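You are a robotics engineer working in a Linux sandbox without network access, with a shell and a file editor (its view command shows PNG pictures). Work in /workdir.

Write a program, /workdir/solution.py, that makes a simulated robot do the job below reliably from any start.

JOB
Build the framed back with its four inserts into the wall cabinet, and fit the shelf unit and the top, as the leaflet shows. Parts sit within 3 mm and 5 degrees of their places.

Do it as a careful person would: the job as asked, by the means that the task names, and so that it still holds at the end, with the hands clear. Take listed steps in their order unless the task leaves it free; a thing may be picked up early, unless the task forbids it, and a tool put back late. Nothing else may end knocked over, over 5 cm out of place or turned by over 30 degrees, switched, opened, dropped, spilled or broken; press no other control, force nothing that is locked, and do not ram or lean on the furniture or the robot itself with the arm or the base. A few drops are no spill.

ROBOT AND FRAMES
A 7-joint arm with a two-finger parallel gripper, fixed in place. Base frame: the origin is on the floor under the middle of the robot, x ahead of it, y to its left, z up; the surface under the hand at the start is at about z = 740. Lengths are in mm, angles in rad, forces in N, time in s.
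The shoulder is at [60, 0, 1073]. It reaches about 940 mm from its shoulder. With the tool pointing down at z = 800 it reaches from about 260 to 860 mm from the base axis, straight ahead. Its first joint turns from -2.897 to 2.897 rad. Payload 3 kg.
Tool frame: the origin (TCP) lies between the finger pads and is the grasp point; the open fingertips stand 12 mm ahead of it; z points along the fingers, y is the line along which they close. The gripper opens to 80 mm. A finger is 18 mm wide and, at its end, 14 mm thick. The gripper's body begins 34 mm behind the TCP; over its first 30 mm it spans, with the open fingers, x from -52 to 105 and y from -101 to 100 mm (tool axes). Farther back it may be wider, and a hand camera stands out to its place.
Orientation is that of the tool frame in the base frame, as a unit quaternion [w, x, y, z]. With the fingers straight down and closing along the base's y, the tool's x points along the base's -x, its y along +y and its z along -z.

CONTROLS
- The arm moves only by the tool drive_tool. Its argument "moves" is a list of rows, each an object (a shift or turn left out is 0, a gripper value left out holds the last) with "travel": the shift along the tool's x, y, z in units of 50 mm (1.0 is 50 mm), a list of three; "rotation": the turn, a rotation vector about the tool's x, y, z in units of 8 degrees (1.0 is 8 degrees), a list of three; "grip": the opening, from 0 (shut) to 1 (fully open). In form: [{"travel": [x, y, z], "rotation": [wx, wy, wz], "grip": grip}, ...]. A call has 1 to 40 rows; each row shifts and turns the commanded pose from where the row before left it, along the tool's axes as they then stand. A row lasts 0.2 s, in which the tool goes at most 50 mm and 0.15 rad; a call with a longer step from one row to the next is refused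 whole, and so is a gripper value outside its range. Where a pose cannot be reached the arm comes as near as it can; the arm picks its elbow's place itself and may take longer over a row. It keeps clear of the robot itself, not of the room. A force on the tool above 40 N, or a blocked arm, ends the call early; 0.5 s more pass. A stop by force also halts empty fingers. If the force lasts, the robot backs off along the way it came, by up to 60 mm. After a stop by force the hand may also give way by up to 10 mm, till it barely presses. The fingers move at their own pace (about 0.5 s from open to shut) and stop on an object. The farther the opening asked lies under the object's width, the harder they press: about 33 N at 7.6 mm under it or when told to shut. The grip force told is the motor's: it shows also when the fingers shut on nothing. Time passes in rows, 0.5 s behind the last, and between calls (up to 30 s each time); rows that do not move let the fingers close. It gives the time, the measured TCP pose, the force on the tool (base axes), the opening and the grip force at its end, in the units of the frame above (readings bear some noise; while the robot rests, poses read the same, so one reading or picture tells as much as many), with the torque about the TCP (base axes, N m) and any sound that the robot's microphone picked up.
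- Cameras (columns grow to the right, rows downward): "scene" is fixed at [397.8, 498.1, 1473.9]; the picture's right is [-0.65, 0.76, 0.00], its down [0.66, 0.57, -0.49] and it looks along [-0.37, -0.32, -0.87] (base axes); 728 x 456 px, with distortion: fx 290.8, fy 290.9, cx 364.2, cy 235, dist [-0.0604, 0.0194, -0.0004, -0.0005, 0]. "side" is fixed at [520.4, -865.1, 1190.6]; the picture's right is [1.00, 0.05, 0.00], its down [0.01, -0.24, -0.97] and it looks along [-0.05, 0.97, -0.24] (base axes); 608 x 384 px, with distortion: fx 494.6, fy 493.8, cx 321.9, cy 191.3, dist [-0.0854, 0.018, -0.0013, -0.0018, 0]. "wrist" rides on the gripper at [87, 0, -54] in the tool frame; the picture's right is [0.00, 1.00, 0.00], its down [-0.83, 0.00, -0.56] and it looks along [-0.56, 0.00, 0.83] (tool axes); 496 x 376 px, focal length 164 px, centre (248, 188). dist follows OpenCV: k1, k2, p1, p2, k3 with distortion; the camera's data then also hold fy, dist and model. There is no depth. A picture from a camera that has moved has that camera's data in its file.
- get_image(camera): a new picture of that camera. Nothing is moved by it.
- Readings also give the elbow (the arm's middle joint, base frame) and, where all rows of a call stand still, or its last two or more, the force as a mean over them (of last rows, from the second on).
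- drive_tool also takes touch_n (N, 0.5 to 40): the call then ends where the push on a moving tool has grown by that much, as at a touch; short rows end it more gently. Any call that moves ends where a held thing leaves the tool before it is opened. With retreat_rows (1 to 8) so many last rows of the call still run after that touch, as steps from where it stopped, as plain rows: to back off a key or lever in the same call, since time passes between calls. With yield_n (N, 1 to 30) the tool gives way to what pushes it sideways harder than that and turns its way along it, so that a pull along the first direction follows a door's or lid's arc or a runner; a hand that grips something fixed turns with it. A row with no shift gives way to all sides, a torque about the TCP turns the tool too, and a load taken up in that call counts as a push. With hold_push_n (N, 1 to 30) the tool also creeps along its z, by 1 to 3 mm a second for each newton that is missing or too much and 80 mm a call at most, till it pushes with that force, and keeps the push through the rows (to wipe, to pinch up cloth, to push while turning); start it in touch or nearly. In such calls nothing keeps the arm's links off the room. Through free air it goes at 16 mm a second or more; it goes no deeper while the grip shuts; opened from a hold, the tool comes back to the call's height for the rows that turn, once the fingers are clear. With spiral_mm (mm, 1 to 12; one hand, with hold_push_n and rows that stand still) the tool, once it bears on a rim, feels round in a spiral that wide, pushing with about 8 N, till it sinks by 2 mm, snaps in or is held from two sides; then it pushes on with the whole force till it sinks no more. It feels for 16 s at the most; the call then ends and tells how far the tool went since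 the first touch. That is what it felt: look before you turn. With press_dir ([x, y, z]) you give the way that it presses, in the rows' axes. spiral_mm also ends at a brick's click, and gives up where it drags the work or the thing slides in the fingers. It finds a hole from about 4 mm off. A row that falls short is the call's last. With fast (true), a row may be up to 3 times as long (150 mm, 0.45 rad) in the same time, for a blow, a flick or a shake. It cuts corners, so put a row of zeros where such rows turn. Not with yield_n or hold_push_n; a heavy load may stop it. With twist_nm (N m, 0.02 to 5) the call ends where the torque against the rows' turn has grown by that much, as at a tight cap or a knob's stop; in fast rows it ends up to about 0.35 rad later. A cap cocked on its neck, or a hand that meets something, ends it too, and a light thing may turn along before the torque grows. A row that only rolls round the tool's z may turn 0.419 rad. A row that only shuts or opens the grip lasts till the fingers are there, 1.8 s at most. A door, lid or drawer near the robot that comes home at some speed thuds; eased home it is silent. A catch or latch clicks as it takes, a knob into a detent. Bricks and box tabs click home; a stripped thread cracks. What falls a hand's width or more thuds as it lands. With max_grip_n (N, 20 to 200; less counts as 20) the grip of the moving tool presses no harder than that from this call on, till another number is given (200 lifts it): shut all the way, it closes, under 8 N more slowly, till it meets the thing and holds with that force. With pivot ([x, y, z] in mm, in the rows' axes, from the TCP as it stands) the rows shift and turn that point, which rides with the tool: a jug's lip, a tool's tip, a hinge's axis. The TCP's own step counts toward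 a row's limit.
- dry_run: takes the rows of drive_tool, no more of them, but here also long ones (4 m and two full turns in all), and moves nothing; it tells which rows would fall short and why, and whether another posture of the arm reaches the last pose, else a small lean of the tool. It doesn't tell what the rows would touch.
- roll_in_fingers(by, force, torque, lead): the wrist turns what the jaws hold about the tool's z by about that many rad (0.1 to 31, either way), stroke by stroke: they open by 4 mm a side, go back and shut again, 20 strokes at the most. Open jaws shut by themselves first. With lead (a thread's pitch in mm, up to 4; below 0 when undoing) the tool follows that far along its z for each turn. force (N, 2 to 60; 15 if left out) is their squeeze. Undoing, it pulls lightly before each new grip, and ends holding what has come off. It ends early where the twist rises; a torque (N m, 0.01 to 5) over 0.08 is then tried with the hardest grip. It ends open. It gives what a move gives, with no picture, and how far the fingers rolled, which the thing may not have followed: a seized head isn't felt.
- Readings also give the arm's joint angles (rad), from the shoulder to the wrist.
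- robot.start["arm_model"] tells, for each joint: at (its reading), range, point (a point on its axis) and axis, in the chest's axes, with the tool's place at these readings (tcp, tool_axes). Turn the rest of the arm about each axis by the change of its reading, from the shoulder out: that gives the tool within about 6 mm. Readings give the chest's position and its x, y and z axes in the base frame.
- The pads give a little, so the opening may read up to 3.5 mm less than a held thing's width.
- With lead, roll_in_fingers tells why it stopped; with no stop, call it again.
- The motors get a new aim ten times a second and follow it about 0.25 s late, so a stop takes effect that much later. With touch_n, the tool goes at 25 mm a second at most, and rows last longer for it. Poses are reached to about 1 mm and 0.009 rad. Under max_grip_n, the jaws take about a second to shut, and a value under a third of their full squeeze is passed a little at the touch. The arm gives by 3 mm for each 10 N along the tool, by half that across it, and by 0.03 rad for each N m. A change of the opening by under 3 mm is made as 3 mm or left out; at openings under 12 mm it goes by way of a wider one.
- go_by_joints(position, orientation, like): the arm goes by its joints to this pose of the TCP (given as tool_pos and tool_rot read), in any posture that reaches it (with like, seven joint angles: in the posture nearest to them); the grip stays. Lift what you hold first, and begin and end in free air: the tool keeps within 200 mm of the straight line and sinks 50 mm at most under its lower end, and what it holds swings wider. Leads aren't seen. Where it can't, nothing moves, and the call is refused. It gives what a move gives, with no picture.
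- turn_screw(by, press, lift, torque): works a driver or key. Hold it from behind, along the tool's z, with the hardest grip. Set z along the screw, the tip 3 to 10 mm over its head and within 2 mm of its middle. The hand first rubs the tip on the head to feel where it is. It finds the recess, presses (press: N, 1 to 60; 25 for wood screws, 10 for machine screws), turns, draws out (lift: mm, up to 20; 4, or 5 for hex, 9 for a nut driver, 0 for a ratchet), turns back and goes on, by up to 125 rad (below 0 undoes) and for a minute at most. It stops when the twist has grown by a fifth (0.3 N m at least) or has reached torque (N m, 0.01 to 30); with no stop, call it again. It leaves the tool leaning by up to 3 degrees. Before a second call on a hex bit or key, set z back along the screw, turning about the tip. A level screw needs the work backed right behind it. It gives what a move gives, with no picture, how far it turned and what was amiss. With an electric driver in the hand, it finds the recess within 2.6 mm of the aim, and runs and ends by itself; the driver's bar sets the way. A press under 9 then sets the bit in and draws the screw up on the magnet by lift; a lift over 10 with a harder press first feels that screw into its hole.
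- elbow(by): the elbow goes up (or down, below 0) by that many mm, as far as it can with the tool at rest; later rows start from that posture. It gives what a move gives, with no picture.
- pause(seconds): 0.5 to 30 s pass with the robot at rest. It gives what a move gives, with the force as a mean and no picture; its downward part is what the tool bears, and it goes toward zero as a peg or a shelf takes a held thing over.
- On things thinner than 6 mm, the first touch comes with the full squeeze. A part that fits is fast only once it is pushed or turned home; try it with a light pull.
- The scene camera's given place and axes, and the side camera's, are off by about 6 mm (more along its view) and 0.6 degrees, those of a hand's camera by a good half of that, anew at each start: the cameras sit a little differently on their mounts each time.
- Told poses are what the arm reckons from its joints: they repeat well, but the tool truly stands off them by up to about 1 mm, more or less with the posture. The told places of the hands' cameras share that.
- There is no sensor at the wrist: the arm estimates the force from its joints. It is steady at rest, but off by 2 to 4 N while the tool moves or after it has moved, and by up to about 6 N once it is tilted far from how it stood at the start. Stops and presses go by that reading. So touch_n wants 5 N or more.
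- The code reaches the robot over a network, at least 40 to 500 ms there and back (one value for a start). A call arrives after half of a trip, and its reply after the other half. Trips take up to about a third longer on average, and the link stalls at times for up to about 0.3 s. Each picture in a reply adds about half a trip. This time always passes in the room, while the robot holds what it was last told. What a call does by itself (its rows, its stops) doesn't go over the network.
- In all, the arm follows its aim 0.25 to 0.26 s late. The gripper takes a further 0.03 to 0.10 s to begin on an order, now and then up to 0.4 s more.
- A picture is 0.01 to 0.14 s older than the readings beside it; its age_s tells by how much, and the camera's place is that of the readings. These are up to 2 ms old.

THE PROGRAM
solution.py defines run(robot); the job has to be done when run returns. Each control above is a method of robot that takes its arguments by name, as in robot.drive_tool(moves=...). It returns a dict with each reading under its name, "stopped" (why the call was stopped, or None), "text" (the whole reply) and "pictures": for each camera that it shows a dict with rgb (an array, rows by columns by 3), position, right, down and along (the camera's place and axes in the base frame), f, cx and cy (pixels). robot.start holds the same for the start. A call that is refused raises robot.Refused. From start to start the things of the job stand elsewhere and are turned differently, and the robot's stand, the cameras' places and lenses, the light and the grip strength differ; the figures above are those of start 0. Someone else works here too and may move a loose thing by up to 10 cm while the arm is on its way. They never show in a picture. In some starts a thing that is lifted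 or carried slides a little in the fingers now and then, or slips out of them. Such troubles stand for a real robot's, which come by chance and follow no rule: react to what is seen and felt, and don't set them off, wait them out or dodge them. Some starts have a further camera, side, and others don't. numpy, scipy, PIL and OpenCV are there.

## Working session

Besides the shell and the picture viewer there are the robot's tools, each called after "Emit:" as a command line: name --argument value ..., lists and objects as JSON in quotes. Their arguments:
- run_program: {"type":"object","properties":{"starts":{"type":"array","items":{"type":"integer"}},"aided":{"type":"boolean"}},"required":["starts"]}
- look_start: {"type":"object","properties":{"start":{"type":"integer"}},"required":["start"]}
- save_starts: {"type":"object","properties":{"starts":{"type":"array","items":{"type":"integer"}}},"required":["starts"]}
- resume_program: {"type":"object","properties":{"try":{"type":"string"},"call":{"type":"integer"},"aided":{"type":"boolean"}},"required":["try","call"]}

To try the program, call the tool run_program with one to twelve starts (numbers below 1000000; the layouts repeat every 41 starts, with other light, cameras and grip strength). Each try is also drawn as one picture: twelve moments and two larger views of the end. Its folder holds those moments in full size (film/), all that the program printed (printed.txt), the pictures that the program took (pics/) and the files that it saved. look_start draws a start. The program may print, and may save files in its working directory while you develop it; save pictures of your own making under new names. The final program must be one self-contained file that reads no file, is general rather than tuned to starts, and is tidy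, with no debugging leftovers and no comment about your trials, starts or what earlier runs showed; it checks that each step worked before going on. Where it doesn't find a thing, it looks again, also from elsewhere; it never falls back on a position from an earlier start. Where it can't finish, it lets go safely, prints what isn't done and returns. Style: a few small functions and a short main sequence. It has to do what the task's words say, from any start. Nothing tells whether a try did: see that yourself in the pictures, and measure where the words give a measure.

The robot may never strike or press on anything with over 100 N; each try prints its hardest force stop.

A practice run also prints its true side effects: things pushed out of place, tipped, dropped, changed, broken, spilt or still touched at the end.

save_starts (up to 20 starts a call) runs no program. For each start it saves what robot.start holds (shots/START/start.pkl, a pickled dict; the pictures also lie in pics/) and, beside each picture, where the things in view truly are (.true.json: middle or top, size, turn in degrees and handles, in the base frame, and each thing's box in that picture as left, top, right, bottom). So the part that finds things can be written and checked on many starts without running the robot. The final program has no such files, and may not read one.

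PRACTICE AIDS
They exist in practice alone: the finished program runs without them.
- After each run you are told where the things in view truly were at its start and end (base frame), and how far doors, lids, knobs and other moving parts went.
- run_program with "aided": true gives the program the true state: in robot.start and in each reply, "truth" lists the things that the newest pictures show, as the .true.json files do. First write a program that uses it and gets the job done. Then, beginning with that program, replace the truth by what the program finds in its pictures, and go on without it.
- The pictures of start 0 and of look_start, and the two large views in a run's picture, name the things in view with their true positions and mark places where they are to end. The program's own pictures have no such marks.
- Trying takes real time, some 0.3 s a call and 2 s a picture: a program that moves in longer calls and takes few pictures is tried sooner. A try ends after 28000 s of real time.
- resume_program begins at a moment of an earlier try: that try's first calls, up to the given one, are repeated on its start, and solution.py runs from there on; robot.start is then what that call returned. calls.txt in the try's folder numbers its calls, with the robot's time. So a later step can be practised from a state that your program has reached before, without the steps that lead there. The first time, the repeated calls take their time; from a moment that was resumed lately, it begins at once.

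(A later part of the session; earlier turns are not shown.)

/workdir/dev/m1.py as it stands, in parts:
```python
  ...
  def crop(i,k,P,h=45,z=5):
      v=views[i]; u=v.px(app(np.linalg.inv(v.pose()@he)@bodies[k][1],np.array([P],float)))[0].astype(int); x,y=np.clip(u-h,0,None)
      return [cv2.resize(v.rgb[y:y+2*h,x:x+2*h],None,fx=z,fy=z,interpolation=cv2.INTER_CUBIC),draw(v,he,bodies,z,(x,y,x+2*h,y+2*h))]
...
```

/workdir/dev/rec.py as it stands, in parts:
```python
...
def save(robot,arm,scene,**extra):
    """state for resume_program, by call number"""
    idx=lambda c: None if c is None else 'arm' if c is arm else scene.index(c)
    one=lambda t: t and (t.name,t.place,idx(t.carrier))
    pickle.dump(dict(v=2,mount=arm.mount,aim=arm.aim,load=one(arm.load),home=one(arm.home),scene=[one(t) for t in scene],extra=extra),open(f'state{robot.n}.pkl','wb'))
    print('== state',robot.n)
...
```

Emit:
run_program --starts '[547,548,549,550,551,552,553,554,555,556,557,450]'

```text
start 547: the program ran to its end; ended at 1312 s after 689 calls; force stops 0; side effects: none; picture: runs/058_start547/film.png
truly, at the start (base frame, mm): wall cabinet carcass middle [375.0, 443.0, 847.0], turned 110.0 degrees; long rail middle [252.0, 633.0, 755.0], turned 44.0 degrees; long rail middle [204.0, 701.0, 755.0], turned 49.0 degrees; tenoned rail middle [192.0, 628.0, 754.0], turned -135.0 degrees; long stile middle [154.0, 723.0, 828.0], turned 135.0 degrees; short muntin middle [78.0, 646.0, 785.0], turned -45.0 degrees; long stile middle [192.0, 761.0, 828.0], turned -45.0 degrees; short muntin middle [116.0, 684.0, 785.0], turned -45.0 degrees; cherry insert middle [624.0, 310.0, 777.0], turned -45.0 degrees; cherry insert middle [588.0, 274.0, 777.0],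 turned -45.0 degrees; cherry insert middle [553.0, 239.0, 777.0], turned -45.0 degrees; cherry insert middle [518.0, 204.0, 777.0], turned -45.0 degrees; shelf unit middle [750.0, 328.0, 788.0], turned 47.0 degrees; cabinet top board middle [539.0, 568.0, 759.0], turned -45.0 degrees; scrap tray middle [670.0, 154.0, 751.0], turned -45.0 degrees
truly, at the end (base frame, mm): wall cabinet carcass middle [374.0, 444.0, 847.0], turned 110.0 degrees; long rail middle [418.0, 460.0, 762.0], turned -70.0 degrees; long rail middle [418.0, 460.0, 936.0], turned 110.0 degrees; tenoned rail middle [418.0, 460.0, 849.0], turned 110.0 degrees; long stile middle [464.0, 336.0, 849.0], turned -69.0 degrees; short muntin middle [418.0, 459.0, 892.0], turned -70.0 degrees; long stile middle [372.0, 584.0, 849.0], turned 109.0 degrees; short muntin middle [418.0, 460.0, 806.0], turned -69.0 degrees; cherry insert middle [395.0, 521.0, 805.0], turned 110.0 degrees; cherry insert middle [440.0, 398.0, 805.0], turned -70.0 degrees; cherry insert middle [395.0, 521.0, 891.0], turned -70.0 degrees; cherry insert middle [440.0, 398.0, 891.0], turned 110.0 degrees; shelf unit middle [345.0, 505.0, 798.0], turned 110.0 degrees; cabinet top board middle [374.0, 443.0, 964.0], turned 110.0 degrees

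start 548: the program ran to its end; ended at 1541 s after 767 calls; force stops 0; side effects: none; picture: runs/058_start548/film.png
truly, at the start (base frame, mm): 
truly, at the end (base frame, mm): wall cabinet carcass middle [440.0, 304.0, 847.0], turned -42.0 degrees; long rail middle [410.0, 271.0, 762.0], turned 138.0 degrees; long rail middle [410.0, 271.0, 936.0], turned 138.0 degrees; tenoned rail middle [410.0, 271.0, 849.0], turned -43.0 degrees; long stile middle [507.0, 181.0, 849.0], turned -44.0 degrees; short muntin middle [410.0, 271.0, 892.0], turned -43.0 degrees; long stile middle [312.0, 360.0, 849.0], turned 139.0 degrees; short muntin middle [410.0, 271.0, 806.0], turned -43.0 degrees; cherry insert middle [362.0, 315.0, 805.0], turned -42.0 degrees; cherry insert middle [458.0, 227.0, 805.0], turned 138.0 degrees; cherry insert middle [362.0, 315.0, 891.0], turned -43.0 degrees; cherry insert middle [458.0, 227.0, 891.0], turned -42.0 degrees; shelf unit middle [494.0, 263.0, 798.0], turned -43.0 degrees; cabinet top board middle [440.0, 305.0, 964.0], turned -43.0 degrees; split insert middle [813.0, 287.0, 742.0], turned -45.0 degrees

start 549: the program ran to its end; ended at 1452 s after 801 calls; force stops 0; side effects: none; picture: runs/058_start549/film.png
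truly, at the start (base frame, mm): 
truly, at the end (base frame, mm): wall cabinet carcass middle [344.0, 413.0, 847.0], turned -44.0 degrees; long rail middle [312.0, 380.0, 762.0], turned 136.0 degrees; long rail middle [312.0, 380.0, 936.0], turned -44.0 degrees; tenoned rail middle [312.0, 380.0, 849.0], turned -44.0 degrees; long stile middle [407.0, 288.0, 849.0], turned -45.0 degrees; short muntin middle [312.0, 380.0, 892.0], turned -44.0 degrees; long stile middle [217.0, 471.0, 849.0], turned 139.0 degrees; short muntin middle [312.0, 380.0, 806.0], turned -44.0 degrees; cherry insert middle [265.0, 425.0, 805.0], turned -44.0 degrees; cherry insert middle [360.0, 334.0, 805.0], turned 136.0 degrees; cherry insert middle [265.0, 425.0, 891.0], turned -44.0 degrees; cherry insert middle [359.0, 336.0, 891.0], turned 136.0 degrees; shelf unit middle [397.0, 371.0, 798.0], turned -44.0 degrees; cabinet top board middle [344.0, 413.0, 964.0], turned -44.0 degrees; split insert middle [707.0, 393.0, 742.0], turned -45.0 degrees

start 550: the program ran to its end; ended at 1180 s after 701 calls; force stops 0; side effects: none; picture: runs/058_start550/film.png
truly, at the start (base frame, mm): 
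truly, at the end (base frame, mm): wall cabinet carcass middle [455.0, 314.0, 847.0], turned -29.0 degrees; long rail middle [433.0, 274.0, 762.0], turned 151.0 degrees; long rail middle [432.0, 274.0, 936.0], turned 151.0 degrees; tenoned rail middle [433.0, 274.0, 849.0], turned 151.0 degrees; long stile middle [548.0, 209.0, 849.0], turned -30.0 degrees; short muntin middle [433.0, 274.0, 892.0], turned -29.0 degrees; long stile middle [317.0, 339.0, 849.0], turned 153.0 degrees; short muntin middle [433.0, 274.0, 806.0], turned -29.0 degrees; cherry insert middle [376.0, 306.0, 805.0], turned -30.0 degrees; cherry insert middle [490.0, 242.0, 805.0], turned 151.0 degrees; cherry insert middle [376.0, 306.0, 891.0], turned -29.0 degrees; cherry insert middle [489.0, 242.0, 891.0], turned 151.0 degrees; shelf unit middle [516.0, 287.0, 798.0], turned -29.0 degrees; cabinet top board middle [455.0, 314.0, 964.0], turned -29.0 degrees

start 551: the program ran to its end; ended at 1159 s after 661 calls; force stops 0; side effects: none; picture: runs/058_start551/film.png
truly, at the start (base frame, mm): 
truly, at the end (base frame, mm): wall cabinet carcass middle [393.0, 358.0, 847.0], turned 142.0 degrees; long rail middle [422.0, 394.0, 762.0], turned -38.0 degrees; long rail middle [422.0, 394.0, 936.0], turned -38.0 degrees; tenoned rail middle [422.0, 395.0, 849.0], turned 142.0 degrees; long stile middle [526.0, 314.0, 849.0], turned -37.0 degrees; short muntin middle [422.0, 394.0, 892.0], turned 142.0 degrees; long stile middle [317.0, 476.0, 849.0], turned 142.0 degrees; short muntin middle [422.0, 395.0, 806.0], turned 142.0 degrees; cherry insert middle [473.0, 355.0, 805.0], turned 142.0 degrees; cherry insert middle [369.0, 435.0, 805.0], turned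 -38.0 degrees; cherry insert middle [473.0, 355.0, 891.0], turned 142.0 degrees; cherry insert middle [371.0, 434.0, 891.0], turned 142.0 degrees; shelf unit middle [337.0, 394.0, 798.0], turned 142.0 degrees; cabinet top board middle [393.0, 358.0, 964.0], turned 142.0 degrees

start 552: the program ran to its end; ended at 1034 s after 676 calls; force stops 0; side effects: none; picture: runs/058_start552/film.png
truly, at the start (base frame, mm): wall cabinet carcass middle [462.0, 295.0, 847.0], turned -45.0 degrees; long rail middle [417.0, 516.0, 755.0], turned 45.0 degrees; long rail middle [308.0, 576.0, 755.0], turned 41.0 degrees; tenoned rail middle [327.0, 506.0, 754.0], turned 48.0 degrees; long stile middle [225.0, 581.0, 828.0], turned 135.0 degrees; short muntin middle [148.0, 505.0, 785.0], turned -45.0 degrees; long stile middle [263.0, 619.0, 828.0], turned -45.0 degrees; short muntin middle [187.0, 543.0, 785.0], turned -45.0 degrees; cherry insert middle [694.0, 168.0, 777.0], turned -45.0 degrees; cherry insert middle [659.0, 133.0, 777.0], turned -45.0 degrees; cherry insert middle [624.0, 98.0, 777.0], turned -45.0 degrees; cherry insert middle [588.0, 62.0, 777.0], turned -45.0 degrees; shelf unit middle [809.0, 223.0, 788.0], turned -43.0 degrees; cabinet top board middle [629.0, 463.0, 759.0], turned -2.0 degrees; scrap tray middle [741.0, 13.0, 751.0], turned -45.0 degrees
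truly, at the end (base frame, mm): wall cabinet carcass middle [464.0, 294.0, 847.0], turned -44.0 degrees; long rail middle [432.0, 262.0, 762.0], turned 136.0 degrees; long rail middle [432.0, 262.0, 936.0], turned 136.0 degrees; tenoned rail middle [433.0, 262.0, 849.0], turned 135.0 degrees; long stile middle [527.0, 169.0, 849.0], turned -45.0 degrees; short muntin middle [433.0, 262.0, 892.0], turned -43.0 degrees; long stile middle [338.0, 354.0, 849.0], turned 138.0 degrees; short muntin middle [432.0, 262.0, 806.0], turned -44.0 degrees; cherry insert middle [385.0, 308.0, 805.0], turned -45.0 degrees; cherry insert middle [479.0, 216.0, 805.0], turned 135.0 degrees; cherry insert middle [385.0, 308.0, 891.0], turned -45.0 degrees; cherry insert middle [479.0, 216.0, 891.0], turned 135.0 degrees; shelf unit middle [516.0, 252.0, 798.0], turned -45.0 degrees; cabinet top board middle [464.0, 295.0, 964.0], turned -44.0 degrees; split insert middle [849.0, 322.0, 742.0], turned -45.0 degrees

start 553: the program ran to its end; ended at 1065 s after 696 calls; force stops 0; side effects: none; picture: runs/058_start553/film.png
truly, at the start (base frame, mm): 
truly, at the end (base frame, mm): wall cabinet carcass middle [526.0, 332.0, 847.0], turned -62.0 degrees; long rail middle [485.0, 310.0, 762.0], turned -62.0 degrees; long rail middle [486.0, 310.0, 936.0], turned 118.0 degrees; tenoned rail middle [486.0, 310.0, 849.0], turned 118.0 degrees; long stile middle [548.0, 194.0, 849.0], turned -64.0 degrees; short muntin middle [486.0, 310.0, 892.0], turned -62.0 degrees; long stile middle [423.0, 426.0, 849.0], turned 118.0 degrees; short muntin middle [486.0, 310.0, 806.0], turned -62.0 degrees; cherry insert middle [454.0, 368.0, 805.0], turned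 118.0 degrees; cherry insert middle [455.0, 367.0, 891.0], turned -62.0 degrees; cherry insert middle [516.0, 253.0, 805.0], turned 118.0 degrees; cherry insert middle [516.0, 253.0, 891.0], turned 118.0 degrees; shelf unit middle [563.0, 275.0, 798.0], turned -62.0 degrees; cabinet top board middle [526.0, 331.0, 964.0], turned -62.0 degrees

start 554: the program ran to its end; ended at 1127 s after 696 calls; force stops 0; side effects: none; picture: runs/058_start554/film.png
truly, at the start (base frame, mm): 
truly, at the end (base frame, mm): wall cabinet carcass middle [504.0, 422.0, 847.0], turned -56.0 degrees; long rail middle [466.0, 396.0, 762.0], turned 124.0 degrees; long rail middle [466.0, 397.0, 936.0], turned -56.0 degrees; tenoned rail middle [467.0, 396.0, 849.0], turned -56.0 degrees; long stile middle [541.0, 287.0, 849.0], turned -57.0 degrees; short muntin middle [466.0, 396.0, 892.0], turned -56.0 degrees; long stile middle [392.0, 505.0, 849.0], turned 125.0 degrees; short muntin middle [467.0, 396.0, 806.0], turned -56.0 degrees; cherry insert middle [503.0, 343.0, 805.0], turned -56.0 degrees; cherry insert middle [430.0, 450.0, 805.0], turned -56.0 degrees; cherry insert middle [430.0, 450.0, 891.0], turned -56.0 degrees; cherry insert middle [503.0, 343.0, 891.0], turned 124.0 degrees; shelf unit middle [547.0, 370.0, 798.0], turned -56.0 degrees; cabinet top board middle [504.0, 423.0, 964.0], turned -56.0 degrees

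start 555: the program ran to its end; ended at 1454 s after 776 calls; force stops 0; side effects: none; picture: runs/058_start555/film.png
truly, at the start (base frame, mm): 
truly, at the end (base frame, mm): wall cabinet carcass middle [507.0, 2.0, 847.0], turned -93.0 degrees; long rail middle [461.0, 4.0, 762.0], turned -93.0 degrees; long rail middle [462.0, 4.0, 936.0], turned -93.0 degrees; tenoned rail middle [462.0, 4.0, 849.0], turned -94.0 degrees; long stile middle [469.0, 136.0, 849.0], turned 89.0 degrees; short muntin middle [462.0, 5.0, 892.0], turned -94.0 degrees; long stile middle [453.0, -128.0, 849.0], turned -94.0 degrees; short muntin middle [461.0, 4.0, 806.0], turned -93.0 degrees; cherry insert middle [465.0, 69.0, 805.0], turned -94.0 degrees; cherry insert middle [457.0, -61.0, 805.0], turned 87.0 degrees; cherry insert middle [466.0, 70.0, 891.0], turned -93.0 degrees; cherry insert middle [458.0, -60.0, 891.0], turned 87.0 degrees; shelf unit middle [509.0, -65.0, 798.0], turned -94.0 degrees; cabinet top board middle [507.0, 2.0, 964.0], turned -93.0 degrees; split insert middle [778.0, -272.0, 742.0], turned -90.0 degrees

start 556: the program ran to its end; ended at 1222 s after 769 calls; force stops 0; side effects: none; picture: runs/058_start556/film.png
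truly, at the start (base frame, mm): 
truly, at the end (base frame, mm): wall cabinet carcass middle [446.0, 351.0, 847.0], turned -42.0 degrees; long rail middle [416.0, 317.0, 762.0], turned -42.0 degrees; long rail middle [416.0, 317.0, 936.0], turned 138.0 degrees; tenoned rail middle [416.0, 318.0, 849.0], turned 138.0 degrees; long stile middle [514.0, 229.0, 849.0], turned -42.0 degrees; short muntin middle [416.0, 318.0, 892.0], turned -42.0 degrees; long stile middle [317.0, 405.0, 849.0], turned 139.0 degrees; short muntin middle [416.0, 318.0, 806.0], turned -42.0 degrees; cherry insert middle [367.0, 361.0, 891.0], turned -42.0 degrees; cherry insert middle [367.0, 361.0, 805.0], turned -42.0 degrees; cherry insert middle [466.0, 274.0, 805.0], turned 138.0 degrees; cherry insert middle [464.0, 275.0, 891.0], turned 138.0 degrees; shelf unit middle [500.0, 311.0, 798.0], turned -42.0 degrees; cabinet top board middle [447.0, 351.0, 964.0], turned -42.0 degrees; split insert middle [813.0, 358.0, 742.0], turned -45.0 degrees

start 557: the program ran to its end; ended at 1049 s after 678 calls; force stops 0; side effects: none; picture: runs/058_start557/film.png
truly, at the start (base frame, mm): 
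truly, at the end (base frame, mm): wall cabinet carcass middle [303.0, 428.0, 847.0], turned 130.0 degrees; long rail middle [338.0, 458.0, 762.0], turned -49.0 degrees; long rail middle [338.0, 458.0, 936.0], turned -49.0 degrees; tenoned rail middle [338.0, 458.0, 849.0], turned -49.0 degrees; long stile middle [424.0, 358.0, 849.0], turned -48.0 degrees; short muntin middle [338.0, 458.0, 892.0], turned -51.0 degrees; long stile middle [252.0, 558.0, 849.0], turned 130.0 degrees; short muntin middle [338.0, 458.0, 806.0], turned 130.0 degrees; cherry insert middle [381.0, 407.0, 805.0], turned -50.0 degrees; cherry insert middle [295.0, 508.0, 805.0], turned -49.0 degrees; cherry insert middle [380.0, 408.0, 891.0], turned 131.0 degrees; cherry insert middle [296.0, 508.0, 891.0], turned -49.0 degrees; shelf unit middle [254.0, 475.0, 798.0], turned 130.0 degrees; cabinet top board middle [303.0, 428.0, 964.0], turned 131.0 degrees

start 450: the program ran to its end; ended at 1234 s after 733 calls; force stops 0; side effects: none; picture: runs/058_start450/film.png
truly, at the start (base frame, mm): 
truly, at the end (base frame, mm): wall cabinet carcass middle [421.0, 365.0, 847.0], turned -44.0 degrees; long rail middle [389.0, 333.0, 762.0], turned -44.0 degrees; long rail middle [389.0, 333.0, 936.0], turned 136.0 degrees; tenoned rail middle [389.0, 333.0, 849.0], turned -44.0 degrees; long stile middle [483.0, 240.0, 849.0], turned -47.0 degrees; short muntin middle [389.0, 333.0, 892.0], turned -44.0 degrees; long stile middle [294.0, 425.0, 849.0], turned 137.0 degrees; short muntin middle [389.0, 333.0, 806.0], turned -44.0 degrees; cherry insert middle [342.0, 378.0, 805.0], turned 136.0 degrees; cherry insert middle [436.0, 287.0, 805.0], turned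 -44.0 degrees; cherry insert middle [342.0, 379.0, 891.0], turned -44.0 degrees; cherry insert middle [435.0, 288.0, 891.0], turned 136.0 degrees; shelf unit middle [473.0, 323.0, 798.0], turned -45.0 degrees; cabinet top board middle [421.0, 365.0, 964.0], turned -44.0 degrees
```

```bash
cd /workdir; cmp solution.py bak/final_run058.py && echo same; ls -d runs/058*; ls runs/058_start450; head -c 1500 runs/058_start450/calls.txt; echo; for d in runs/058*; do echo "$d calls=$(wc -l < $d/calls.txt) printed=$(wc -c < $d/printed.txt)"; done; cat dev/ends.py
```

```text
same
runs/058_start450
runs/058_start547
runs/058_start548
runs/058_start549
runs/058_start550
runs/058_start551
runs/058_start552
runs/058_start553
runs/058_start554
runs/058_start555
runs/058_start556
runs/058_start557
calls.txt
film
film.png
pics
printed.txt
solution.py
1 1.2 s drive_tool
2 3.1 s go_by_joints
3 4.3 s pause
4 4.5 s get_image
5 6.6 s go_by_joints
6 7.8 s pause
7 8.0 s get_image
8 10.1 s go_by_joints
9 11.3 s pause
10 11.5 s get_image
11 15.6 s go_by_joints
12 16.8 s pause
13 17.0 s get_image
14 20.1 s go_by_joints
15 21.3 s pause
16 21.5 s get_image
17 24.6 s go_by_joints
18 25.8 s pause
19 25.9 s get_image
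20 29.1 s go_by_joints
21 30.2 s pause
22 30.4 s get_image
23 33.0 s go_by_joints
24 34.2 s pause
25 34.4 s get_image
26 37.9 s go_by_joints
27 39.1 s pause
28 39.3 s get_image
29 70.7 s drive_tool
30 72.7 s go_by_joints
31 74.7 s go_by_joints
32 77.2 s go_by_joints
33 80.3 s drive_tool
34 81.5 s pause
35 81.7 s get_image
36 83.5 s drive_tool
37 85.2 s go_by_joints
38 86.8 s go_by_joints
39 88.4 s go_by_joints
40 94.7 s drive_tool
41 95.9 s pause
42 96.1 s get_image
43 99.4 s drive_tool
44 100.6 s pause
45 100.8 s get_image
46 103.5 s drive_tool
47 104.6 s drive_tool
48 105.5 s drive_tool
49 107.8 s drive_tool
50 109.0 s drive_tool
51 110.7 s drive_tool
52 111.7 s drive_tool
53 114.1 s drive_tool
54 115.8 s go_by_joints
55 117.4 s go_by_joints
56 119.0 s go_by_joints
57 121.3 s drive_tool
58 122.5 s pause
59 122.7 s get_image
60 124.1 s drive_tool
61 125.8 s go_by_joints
62 127.4 s go_by_joints
63 129.0 s go_by_joints
64 132.1 s drive_tool
65 133.3 s pause
66 133.5 s get_image
67 136.6 s drive_tool
68 137.8 s pause
69 138.0 s get_image
70 140.8 s drive_tool
71 141.8 s drive_tool
72 143.7 s drive_tool
73 144.8 s drive_tool
7
runs/058_start450 calls=733 printed=0
runs/058_start547 calls=689 printed=0
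runs/058_start548 calls=767 printed=0
runs/058_start549 calls=801 printed=0
runs/058_start550 calls=701 printed=0
runs/058_start551 calls=661 printed=0
runs/058_start552 calls=676 printed=0
runs/058_start553 calls=696 printed=0
runs/058_start554 calls=696 printed=0
runs/058_start555 calls=776 printed=0
runs/058_start556 calls=769 printed=0
runs/058_start557 calls=678 printed=0
import sys
from PIL import Image, ImageDraw
runs=sys.argv[1:]; W=Image.new('RGB',(1500,330*((len(runs)+2)//3)))
for k,r in enumerate(runs):
    im=Image.open(f'/workdir/runs/{r}/film.png').convert('RGB').crop((80,780,460,1000)).resize((500,330),Image.LANCZOS); ImageDraw.Draw(im).text((5,5),r,fill='yellow'); W.paste(im,(500*(k%3),330*(k//3)))
W.save('/workdir/tmp/a.png')
```

```bash
cd /workdir/dev; python ends.py $(cd ../runs; ls -d 058*); cd ..; for d in runs/058*; do echo "$d $(tail -1 $d/calls.txt) | pics: $(ls $d/pics | grep -c png) scene: $(ls $d/pics | grep -c 'scene.png') side: $(ls $d/pics | grep -c 'side.png')"; done; cat runs/058*/calls.txt | cut -d' ' -f4- | sort | uniq -c; ls runs/058_start549/pics | head -12; cat runs/058_start549/pics/$(ls runs/058_start549/pics | grep json | sed -n 10p); grep -n "get_image\|^def \|^class " solution.py | sed -n 1,220p
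```

```text
runs/058_start450 733 1234.1 s get_image | pics: 140 scene: 1 side: 1
runs/058_start547 689 1311.2 s get_image | pics: 133 scene: 1 side: 1
runs/058_start548 767 1541.0 s get_image | pics: 142 scene: 1 side: 1
runs/058_start549 801 1452.1 s get_image | pics: 156 scene: 1 side: 1
runs/058_start550 701 1180.3 s get_image | pics: 138 scene: 1 side: 1
runs/058_start551 661 1158.3 s get_image | pics: 132 scene: 1 side: 1
runs/058_start552 676 1033.8 s get_image | pics: 132 scene: 1 side: 1
runs/058_start553 696 1065.4 s get_image | pics: 138 scene: 1 side: 1
runs/058_start554 696 1127.0 s get_image | pics: 136 scene: 1 side: 1
runs/058_start555 776 1453.8 s get_image | pics: 150 scene: 1 side: 1
runs/058_start556 769 1222.2 s get_image | pics: 144 scene: 1 side: 1
runs/058_start557 678 1048.6 s get_image | pics: 135 scene: 1 side: 1
   3570 drive_tool
   1640 get_image
   1793 go_by_joints
   1640 pause
000_scene.json
000_scene.png
000_side.json
000_side.png
000_wrist.json
000_wrist.png
005_wrist.json
005_wrist.png
008_wrist.json
008_wrist.png
012_wrist.json
012_wrist.png
{"position": [395.2, 481.1, 1112.3], "right": [0.8215, -0.5701, 0.0011], "down": [-0.4716, -0.6785, 0.5633], "along": [-0.3204, -0.4633, -0.8263], "f": 164.0, "cx": 248.0, "cy": 188.0, "age_s": 0.032}21:class Trouble(Exception):
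25:class Unreachable(Trouble):
29:class Dropped(Trouble):
35:def pose(x=0, y=0, z=0, rx=0, ry=0, rz=0):
43:def offset(A, B):
49:def direction(vector):
54:def raised(place, height):
58:def apply(T, points):
65:def lie(place):
70:def resting(shape, turn):
75:def distance(points, boxes):
81:def carve(box, hole):
93:class Shape:
121:def mirrored(*boxes):
158:def fingers(opening):
165:def hand(opening):
172:class Thing:
196:def without(part, scene):
200:def first(shape, scene):
204:def in_cabinet(thing):
208:def riders(carrier, scene):
220:def visible(camera, points, things):
232:class View:
280:class Edges:
333:def in_sight(thing, views, scene):
338:def vote(sets, sigma):
355:def fit(thing, views, scene, sigma=RESTING, frame=None, carried=()):
377:def slid(part, views, scene):
392:def cross_edges(view, pixels, upper, shape):
409:def slipped(load, views, scene, slide, pivot, proof):
436:def brightness_slopes(views, corner, size, cell, height, red):
453:def outline(shape, rest):
467:def candidates(shape, rest, views, centre, radius):
496:def traces(view, shape, scene):
507:class Silhouettes:
569:def link_poses(joints):
579:def solve(tool, joints):
594:def bearing(point):
598:def postures(tool, swivels=(0, 0.6, -0.6, 1.2, -1.2)):
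612:def between(start, end, step, turn):
619:def gap(a, b, limit=40):
629:def hand_room(tool, opening, scene, load=None):
640:def arm_room(joints, scene):
649:class Arm:
669:        picture = self.robot.get_image(camera="wrist")["pictures"]["wrist"]
715:def viewpoint(azimuth, radius, height, heading=0, pitch=0, roll=0):
721:def look_from(arm, tools):
731:def calibrate(arm, carcass, views):
754:def grooves(thing, views, scene, contrast=0.045):
771:def crack(insert, views, scene):
782:def apart(thing, scene, slack):
789:def twins(shape, place):
798:def locate(thing, guesses, views, others, least=0.8):
817:def filled(rack, contents):
827:def find_rails(views, centre, scene):
840:def find_things(views, scene):
855:def circle(arm, thing):
862:def find_carcass(arm, scene):
879:def survey(arm, scene):
907:def ajar(width):
912:def standing_grasps(shape):
919:def lying_grasps(shape, turn):
933:def grasps(shape, way):
940:def reach(tool, height, opening, scene, limit=99, start=None):
963:def descent(tool, height, arm, scene, start=None):
970:def take(part, grasp, width, scene, limit):
982:def on_bench(part, scene):
988:def ground(part):
993:def spots(part, turn, scene):
1004:def vacant(seats, scene):
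1008:def slots(shape, turns, scene):
1017:def stands(part, scene, anywhere):
1028:def choose_hold(part, seats, scene, limit):
1046:def free_way(tools, joints, opening, scene):
1055:def passable(part, hold, spot, height, scene):
1066:def choose_shift(part, seats, scene, later):
1082:def holds_on(part, scene):
1089:def freedom(part, scene):
1098:def strokes(part, scene):
1113:def touches(part, stroke):
1139:def choose_stroke(part, scene, tried):
1154:def choose_part(shape, seats, scene):
1168:def overhead(joints, height):
1176:def room_along(arm, postures, scene):
1182:def in_the_open(arm, joints, height, scene):
1191:def choose_route(arm, goal, scene):
1204:def travel(arm, goal, scene):
1220:def steer(arm, target, **options):
1230:def sight(part, views, scene, sigma=RESTING):
1242:def look_at(arm, point, heading, scene):
1254:def side_view(arm, rail, scene):
1261:def falls(thing, views, scene, radius):
1274:def strayed(views, scene, least):
1281:def examine(arm, thing, views, known, scene, least):
1289:def relocate(arm, thing, views, radius, known, scene, least):
1305:def find_again(arm, thing, scene):
1325:def mistaken(part, views, scene):
1334:def seize(arm, part, hold, scene):
1365:def release(arm, seat, scene):
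1383:def shift(arm, plan, scene):
1398:def rake(arm, part, scene, tried):
1421:def fetch(arm, shape, seats, scene):
1461:def refit(thing, view, scene, tight, loose, frame=None, margin=0.04):
1470:def edge_on(load):
1475:def sagged(load, view, scene):
1486:def track_load(load, view, scene):
1500:def observe(arm, seat, scene, *earlier, slide=0, pivot=0, proof=0.12):
1515:def glimpsed(carcass, view, scene):
1524:def origin(seat):
1529:def misplaced(part, seat):
1534:def at(z, x=0, y=0, rx=0, ry=0, rz=0):
1539:def gate(height, to, x=0, y=0):
1544:def legs(seat):
1565:def waypoint(seat, point):
1570:def height_left(load, seat):
1577:def jiggle(arm, seat):
1583:def follow(arm, leg, nudge, seat):
1597:def get_through(arm, leg, nudges, seat, scene):
1617:def thread(arm, seat, scene):
1632:def approach(arm, seat, start, scene, shaken):
1657:def insert(arm, seat, scene, shaken=False):
1670:def redness(part, view, scene):
1680:def inspect(arm, part, scene):
1704:def put_back(arm, scene):
1718:def remeasure(arm, tool, scene):
1724:def recover(arm, scene):
1736:def deliver(arm, seat, scene):
1749:def install(arm, shape, seats, scene):
1766:def open_seats(shape, places, scene):
1770:def make_room(arm, steps, scene):
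1785:def build(arm, steps, scene):
1791:def give_up(arm, scene, trouble):
1805:def run(robot):
```

View /workdir/tmp/a.png

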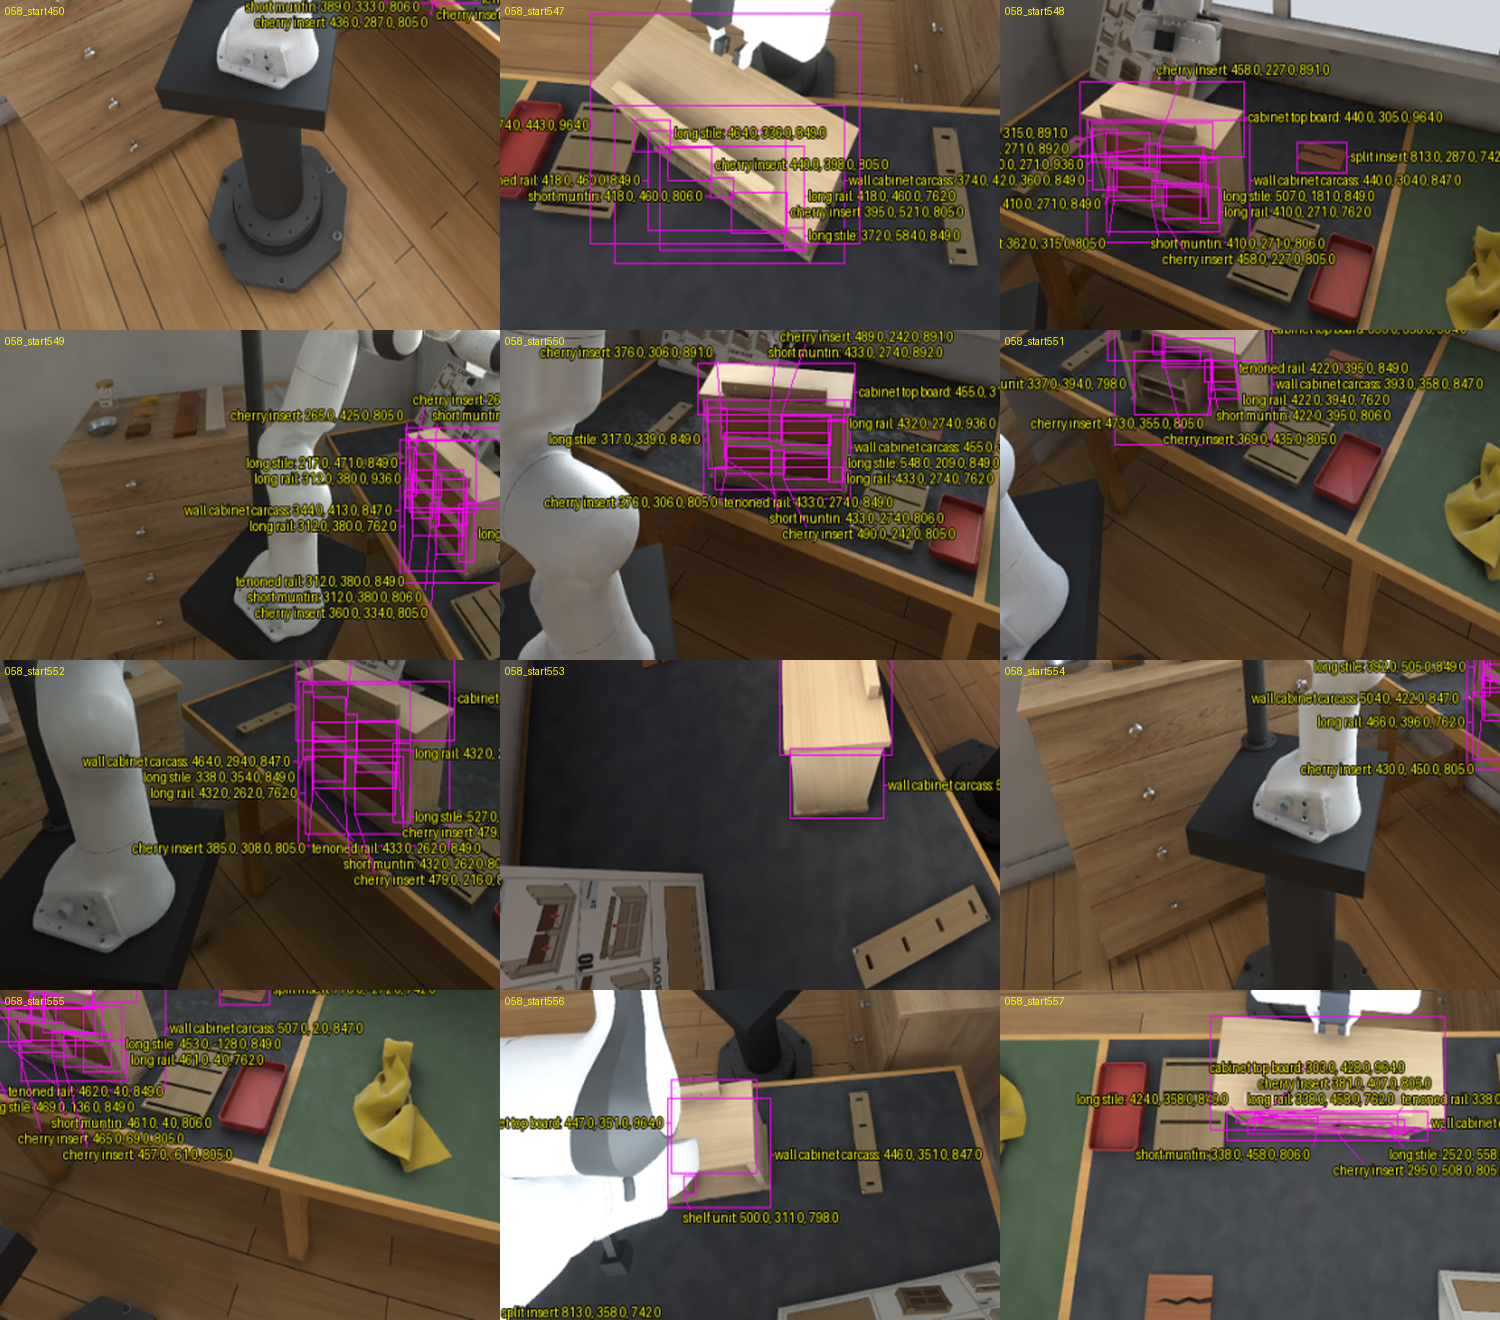

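```bash
cd /workdir; cat > tmp/sheet.py <<'E'
import sys,glob,os
from PIL import Image, ImageDraw
for r in sys.argv[1:]:
    fs=sorted(glob.glob(f'runs/058_start{r}/pics/*_wrist.png'),key=lambda f:int(os.path.basename(f).split('_')[0]))
    n=13; w,h=152,115
    W=Image.new('RGB',(n*w,h*((len(fs)+n-1)//n)))
    for k,f in enumerate(fs):
        im=Image.open(f).convert('RGB').crop((60,20,436,305)).resize((w,h),Image.LANCZOS); ImageDraw.Draw(im).text((2,2),os.path.basename(f).split('_')[0],fill='cyan'); W.paste(im,(w*(k%n),h*(k//n)))
    W.save(f'tmp/s{r}.png')
E
python tmp/sheet.py 450 548 549 555 556 547 550 551 552 553 554 557; sed -n 1700,1813p solution.py
```

```text
                return True
    return False


def put_back(arm, scene):
    """Come down with the load to its rack, to where it was taken from or near there, and let go."""
    arm.slide(raised(arm.aim, max(0, BENCH + 250 - arm.load.pose[2, 3])), step=15)
    home, shape, way = arm.home, arm.load.shape, lie(arm.home.pose)
    seats = slots(shape, (pose(), pose(rz=180))[:1 + (shape in SYMMETRIC)], scene) if shape in FLAT and not way else []
    seats += [home, *itertools.islice(spots(home, LIES[way], scene), 0 if home.carrier or seats else 60)]
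    for limit, seat in itertools.product((12, 99), seats):
        if reach(seat.pose @ inv(arm.load.place), 90, arm.opening, scene, limit)[1] is not None:
            if not insert(arm, seat, scene, shaken=True):
                arm.slide(raised(arm.aim, -20), step=5, touch_n=8)
            return release(arm, seat, scene)
    raise Trouble(f"there is no place to put the {arm.load.name} down")


def remeasure(arm, tool, scene):
    """Measure the carcass with an empty hand, from above a pose of the tool."""
    travel(arm, descent(tool, BENCH + 290 - tool[2, 3], arm, scene), scene)
    refit(scene[0], arm.look(), scene, STAYED, PUSHED)


def recover(arm, scene):
    """Find the part that has slipped out of the fingers: at its old place or under the hand."""
    part, arm.load = arm.load, None
    if norm((part.middle - arm.home.middle)[:2]) < 60:
        part.place, part.carrier = arm.home.place, arm.home.carrier
    else:
        part.place, part.carrier = raised(part.pose, BENCH - part.middle[2]), None       # sunk, as a mere guess
    scene.append(part)
    arm.slide(raised(arm.pose, 60))
    find_again(arm, part, scene)


def deliver(arm, seat, scene):
    """Leave the load in a seat and return True, or else put it back."""
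    with contextlib.suppress(Unreachable):
        if insert(arm, seat, scene):
            release(arm, seat, scene)
            return True
    tool = arm.aim
    put_back(arm, scene)
    if in_cabinet(seat):
        remeasure(arm, tool, scene)
    return False


def install(arm, shape, seats, scene):
    """Put a part of a shape into one of the seats. A fallen one is stood up first; one that does not go in is taken anew."""
    for _ in range(10):
        try:
            seat = fetch(arm, shape, seats, scene)
            part = arm.load
            if deliver(arm, seat, scene) and in_cabinet(seat):
                if inspect(arm, part, scene):
                    return
                raise Trouble(f"the {part.name} is not seen in its place")
        except Dropped:
            recover(arm, scene)
    raise Trouble(f"the {NAMES[shape]} does not go in")


# ---------------------------------------------------------------- the job

def open_seats(shape, places, scene):
    return vacant([Thing(shape, place, scene[0]) for place in places], scene)


def make_room(arm, steps, scene):
    """Shift in good time the parts that the hand could not get at later."""
    later = list(scene)
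    for seat in [seat for shape, places in steps for seat in open_seats(shape, places, scene)]:
        for _ in range(3):
            part, hold = choose_part(seat.shape, [seat], later)
            plan = not hold and not part.carrier and choose_shift(part, [seat], scene, later)
            try:
                if not plan or shift(arm, plan, scene):
                    break
            except Dropped:
                recover(arm, scene)
        later = without(part, later) + [seat]


def build(arm, steps, scene):
    for shape, places in steps:
        while seats := open_seats(shape, places, scene):
            install(arm, shape, seats, scene)


def give_up(arm, scene, trouble):
    """Put down what the hand holds, lift the hand clear and tell what is left to do."""
    with contextlib.suppress(Trouble, arm.robot.Refused):
        if arm.load:
            put_back(arm, scene)
    with contextlib.suppress(Trouble, arm.robot.Refused):
        if arm.load:
            arm.slide(raised(arm.aim, BENCH - arm.load.middle[2]), step=5, touch_n=6)
            release(arm, Thing(arm.load.shape, arm.load.pose), scene)
        arm.slide(raised(arm.pose, 60), step=15)
    left = [NAMES[shape] for shape, places in FRAME + FILLING for _ in (open_seats(shape, places, scene) if scene else places)]
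    print(f"Not done, as {trouble}. Still to fit: {', '.join(left) or 'nothing'}.")


def run(robot):
    arm, scene = Arm(robot), []
    try:
        survey(arm, scene)
        build(arm, FRAME, scene)
        make_room(arm, FILLING, scene)
        build(arm, FILLING, scene)
    except Exception as trouble:
        give_up(arm, scene, trouble)
```

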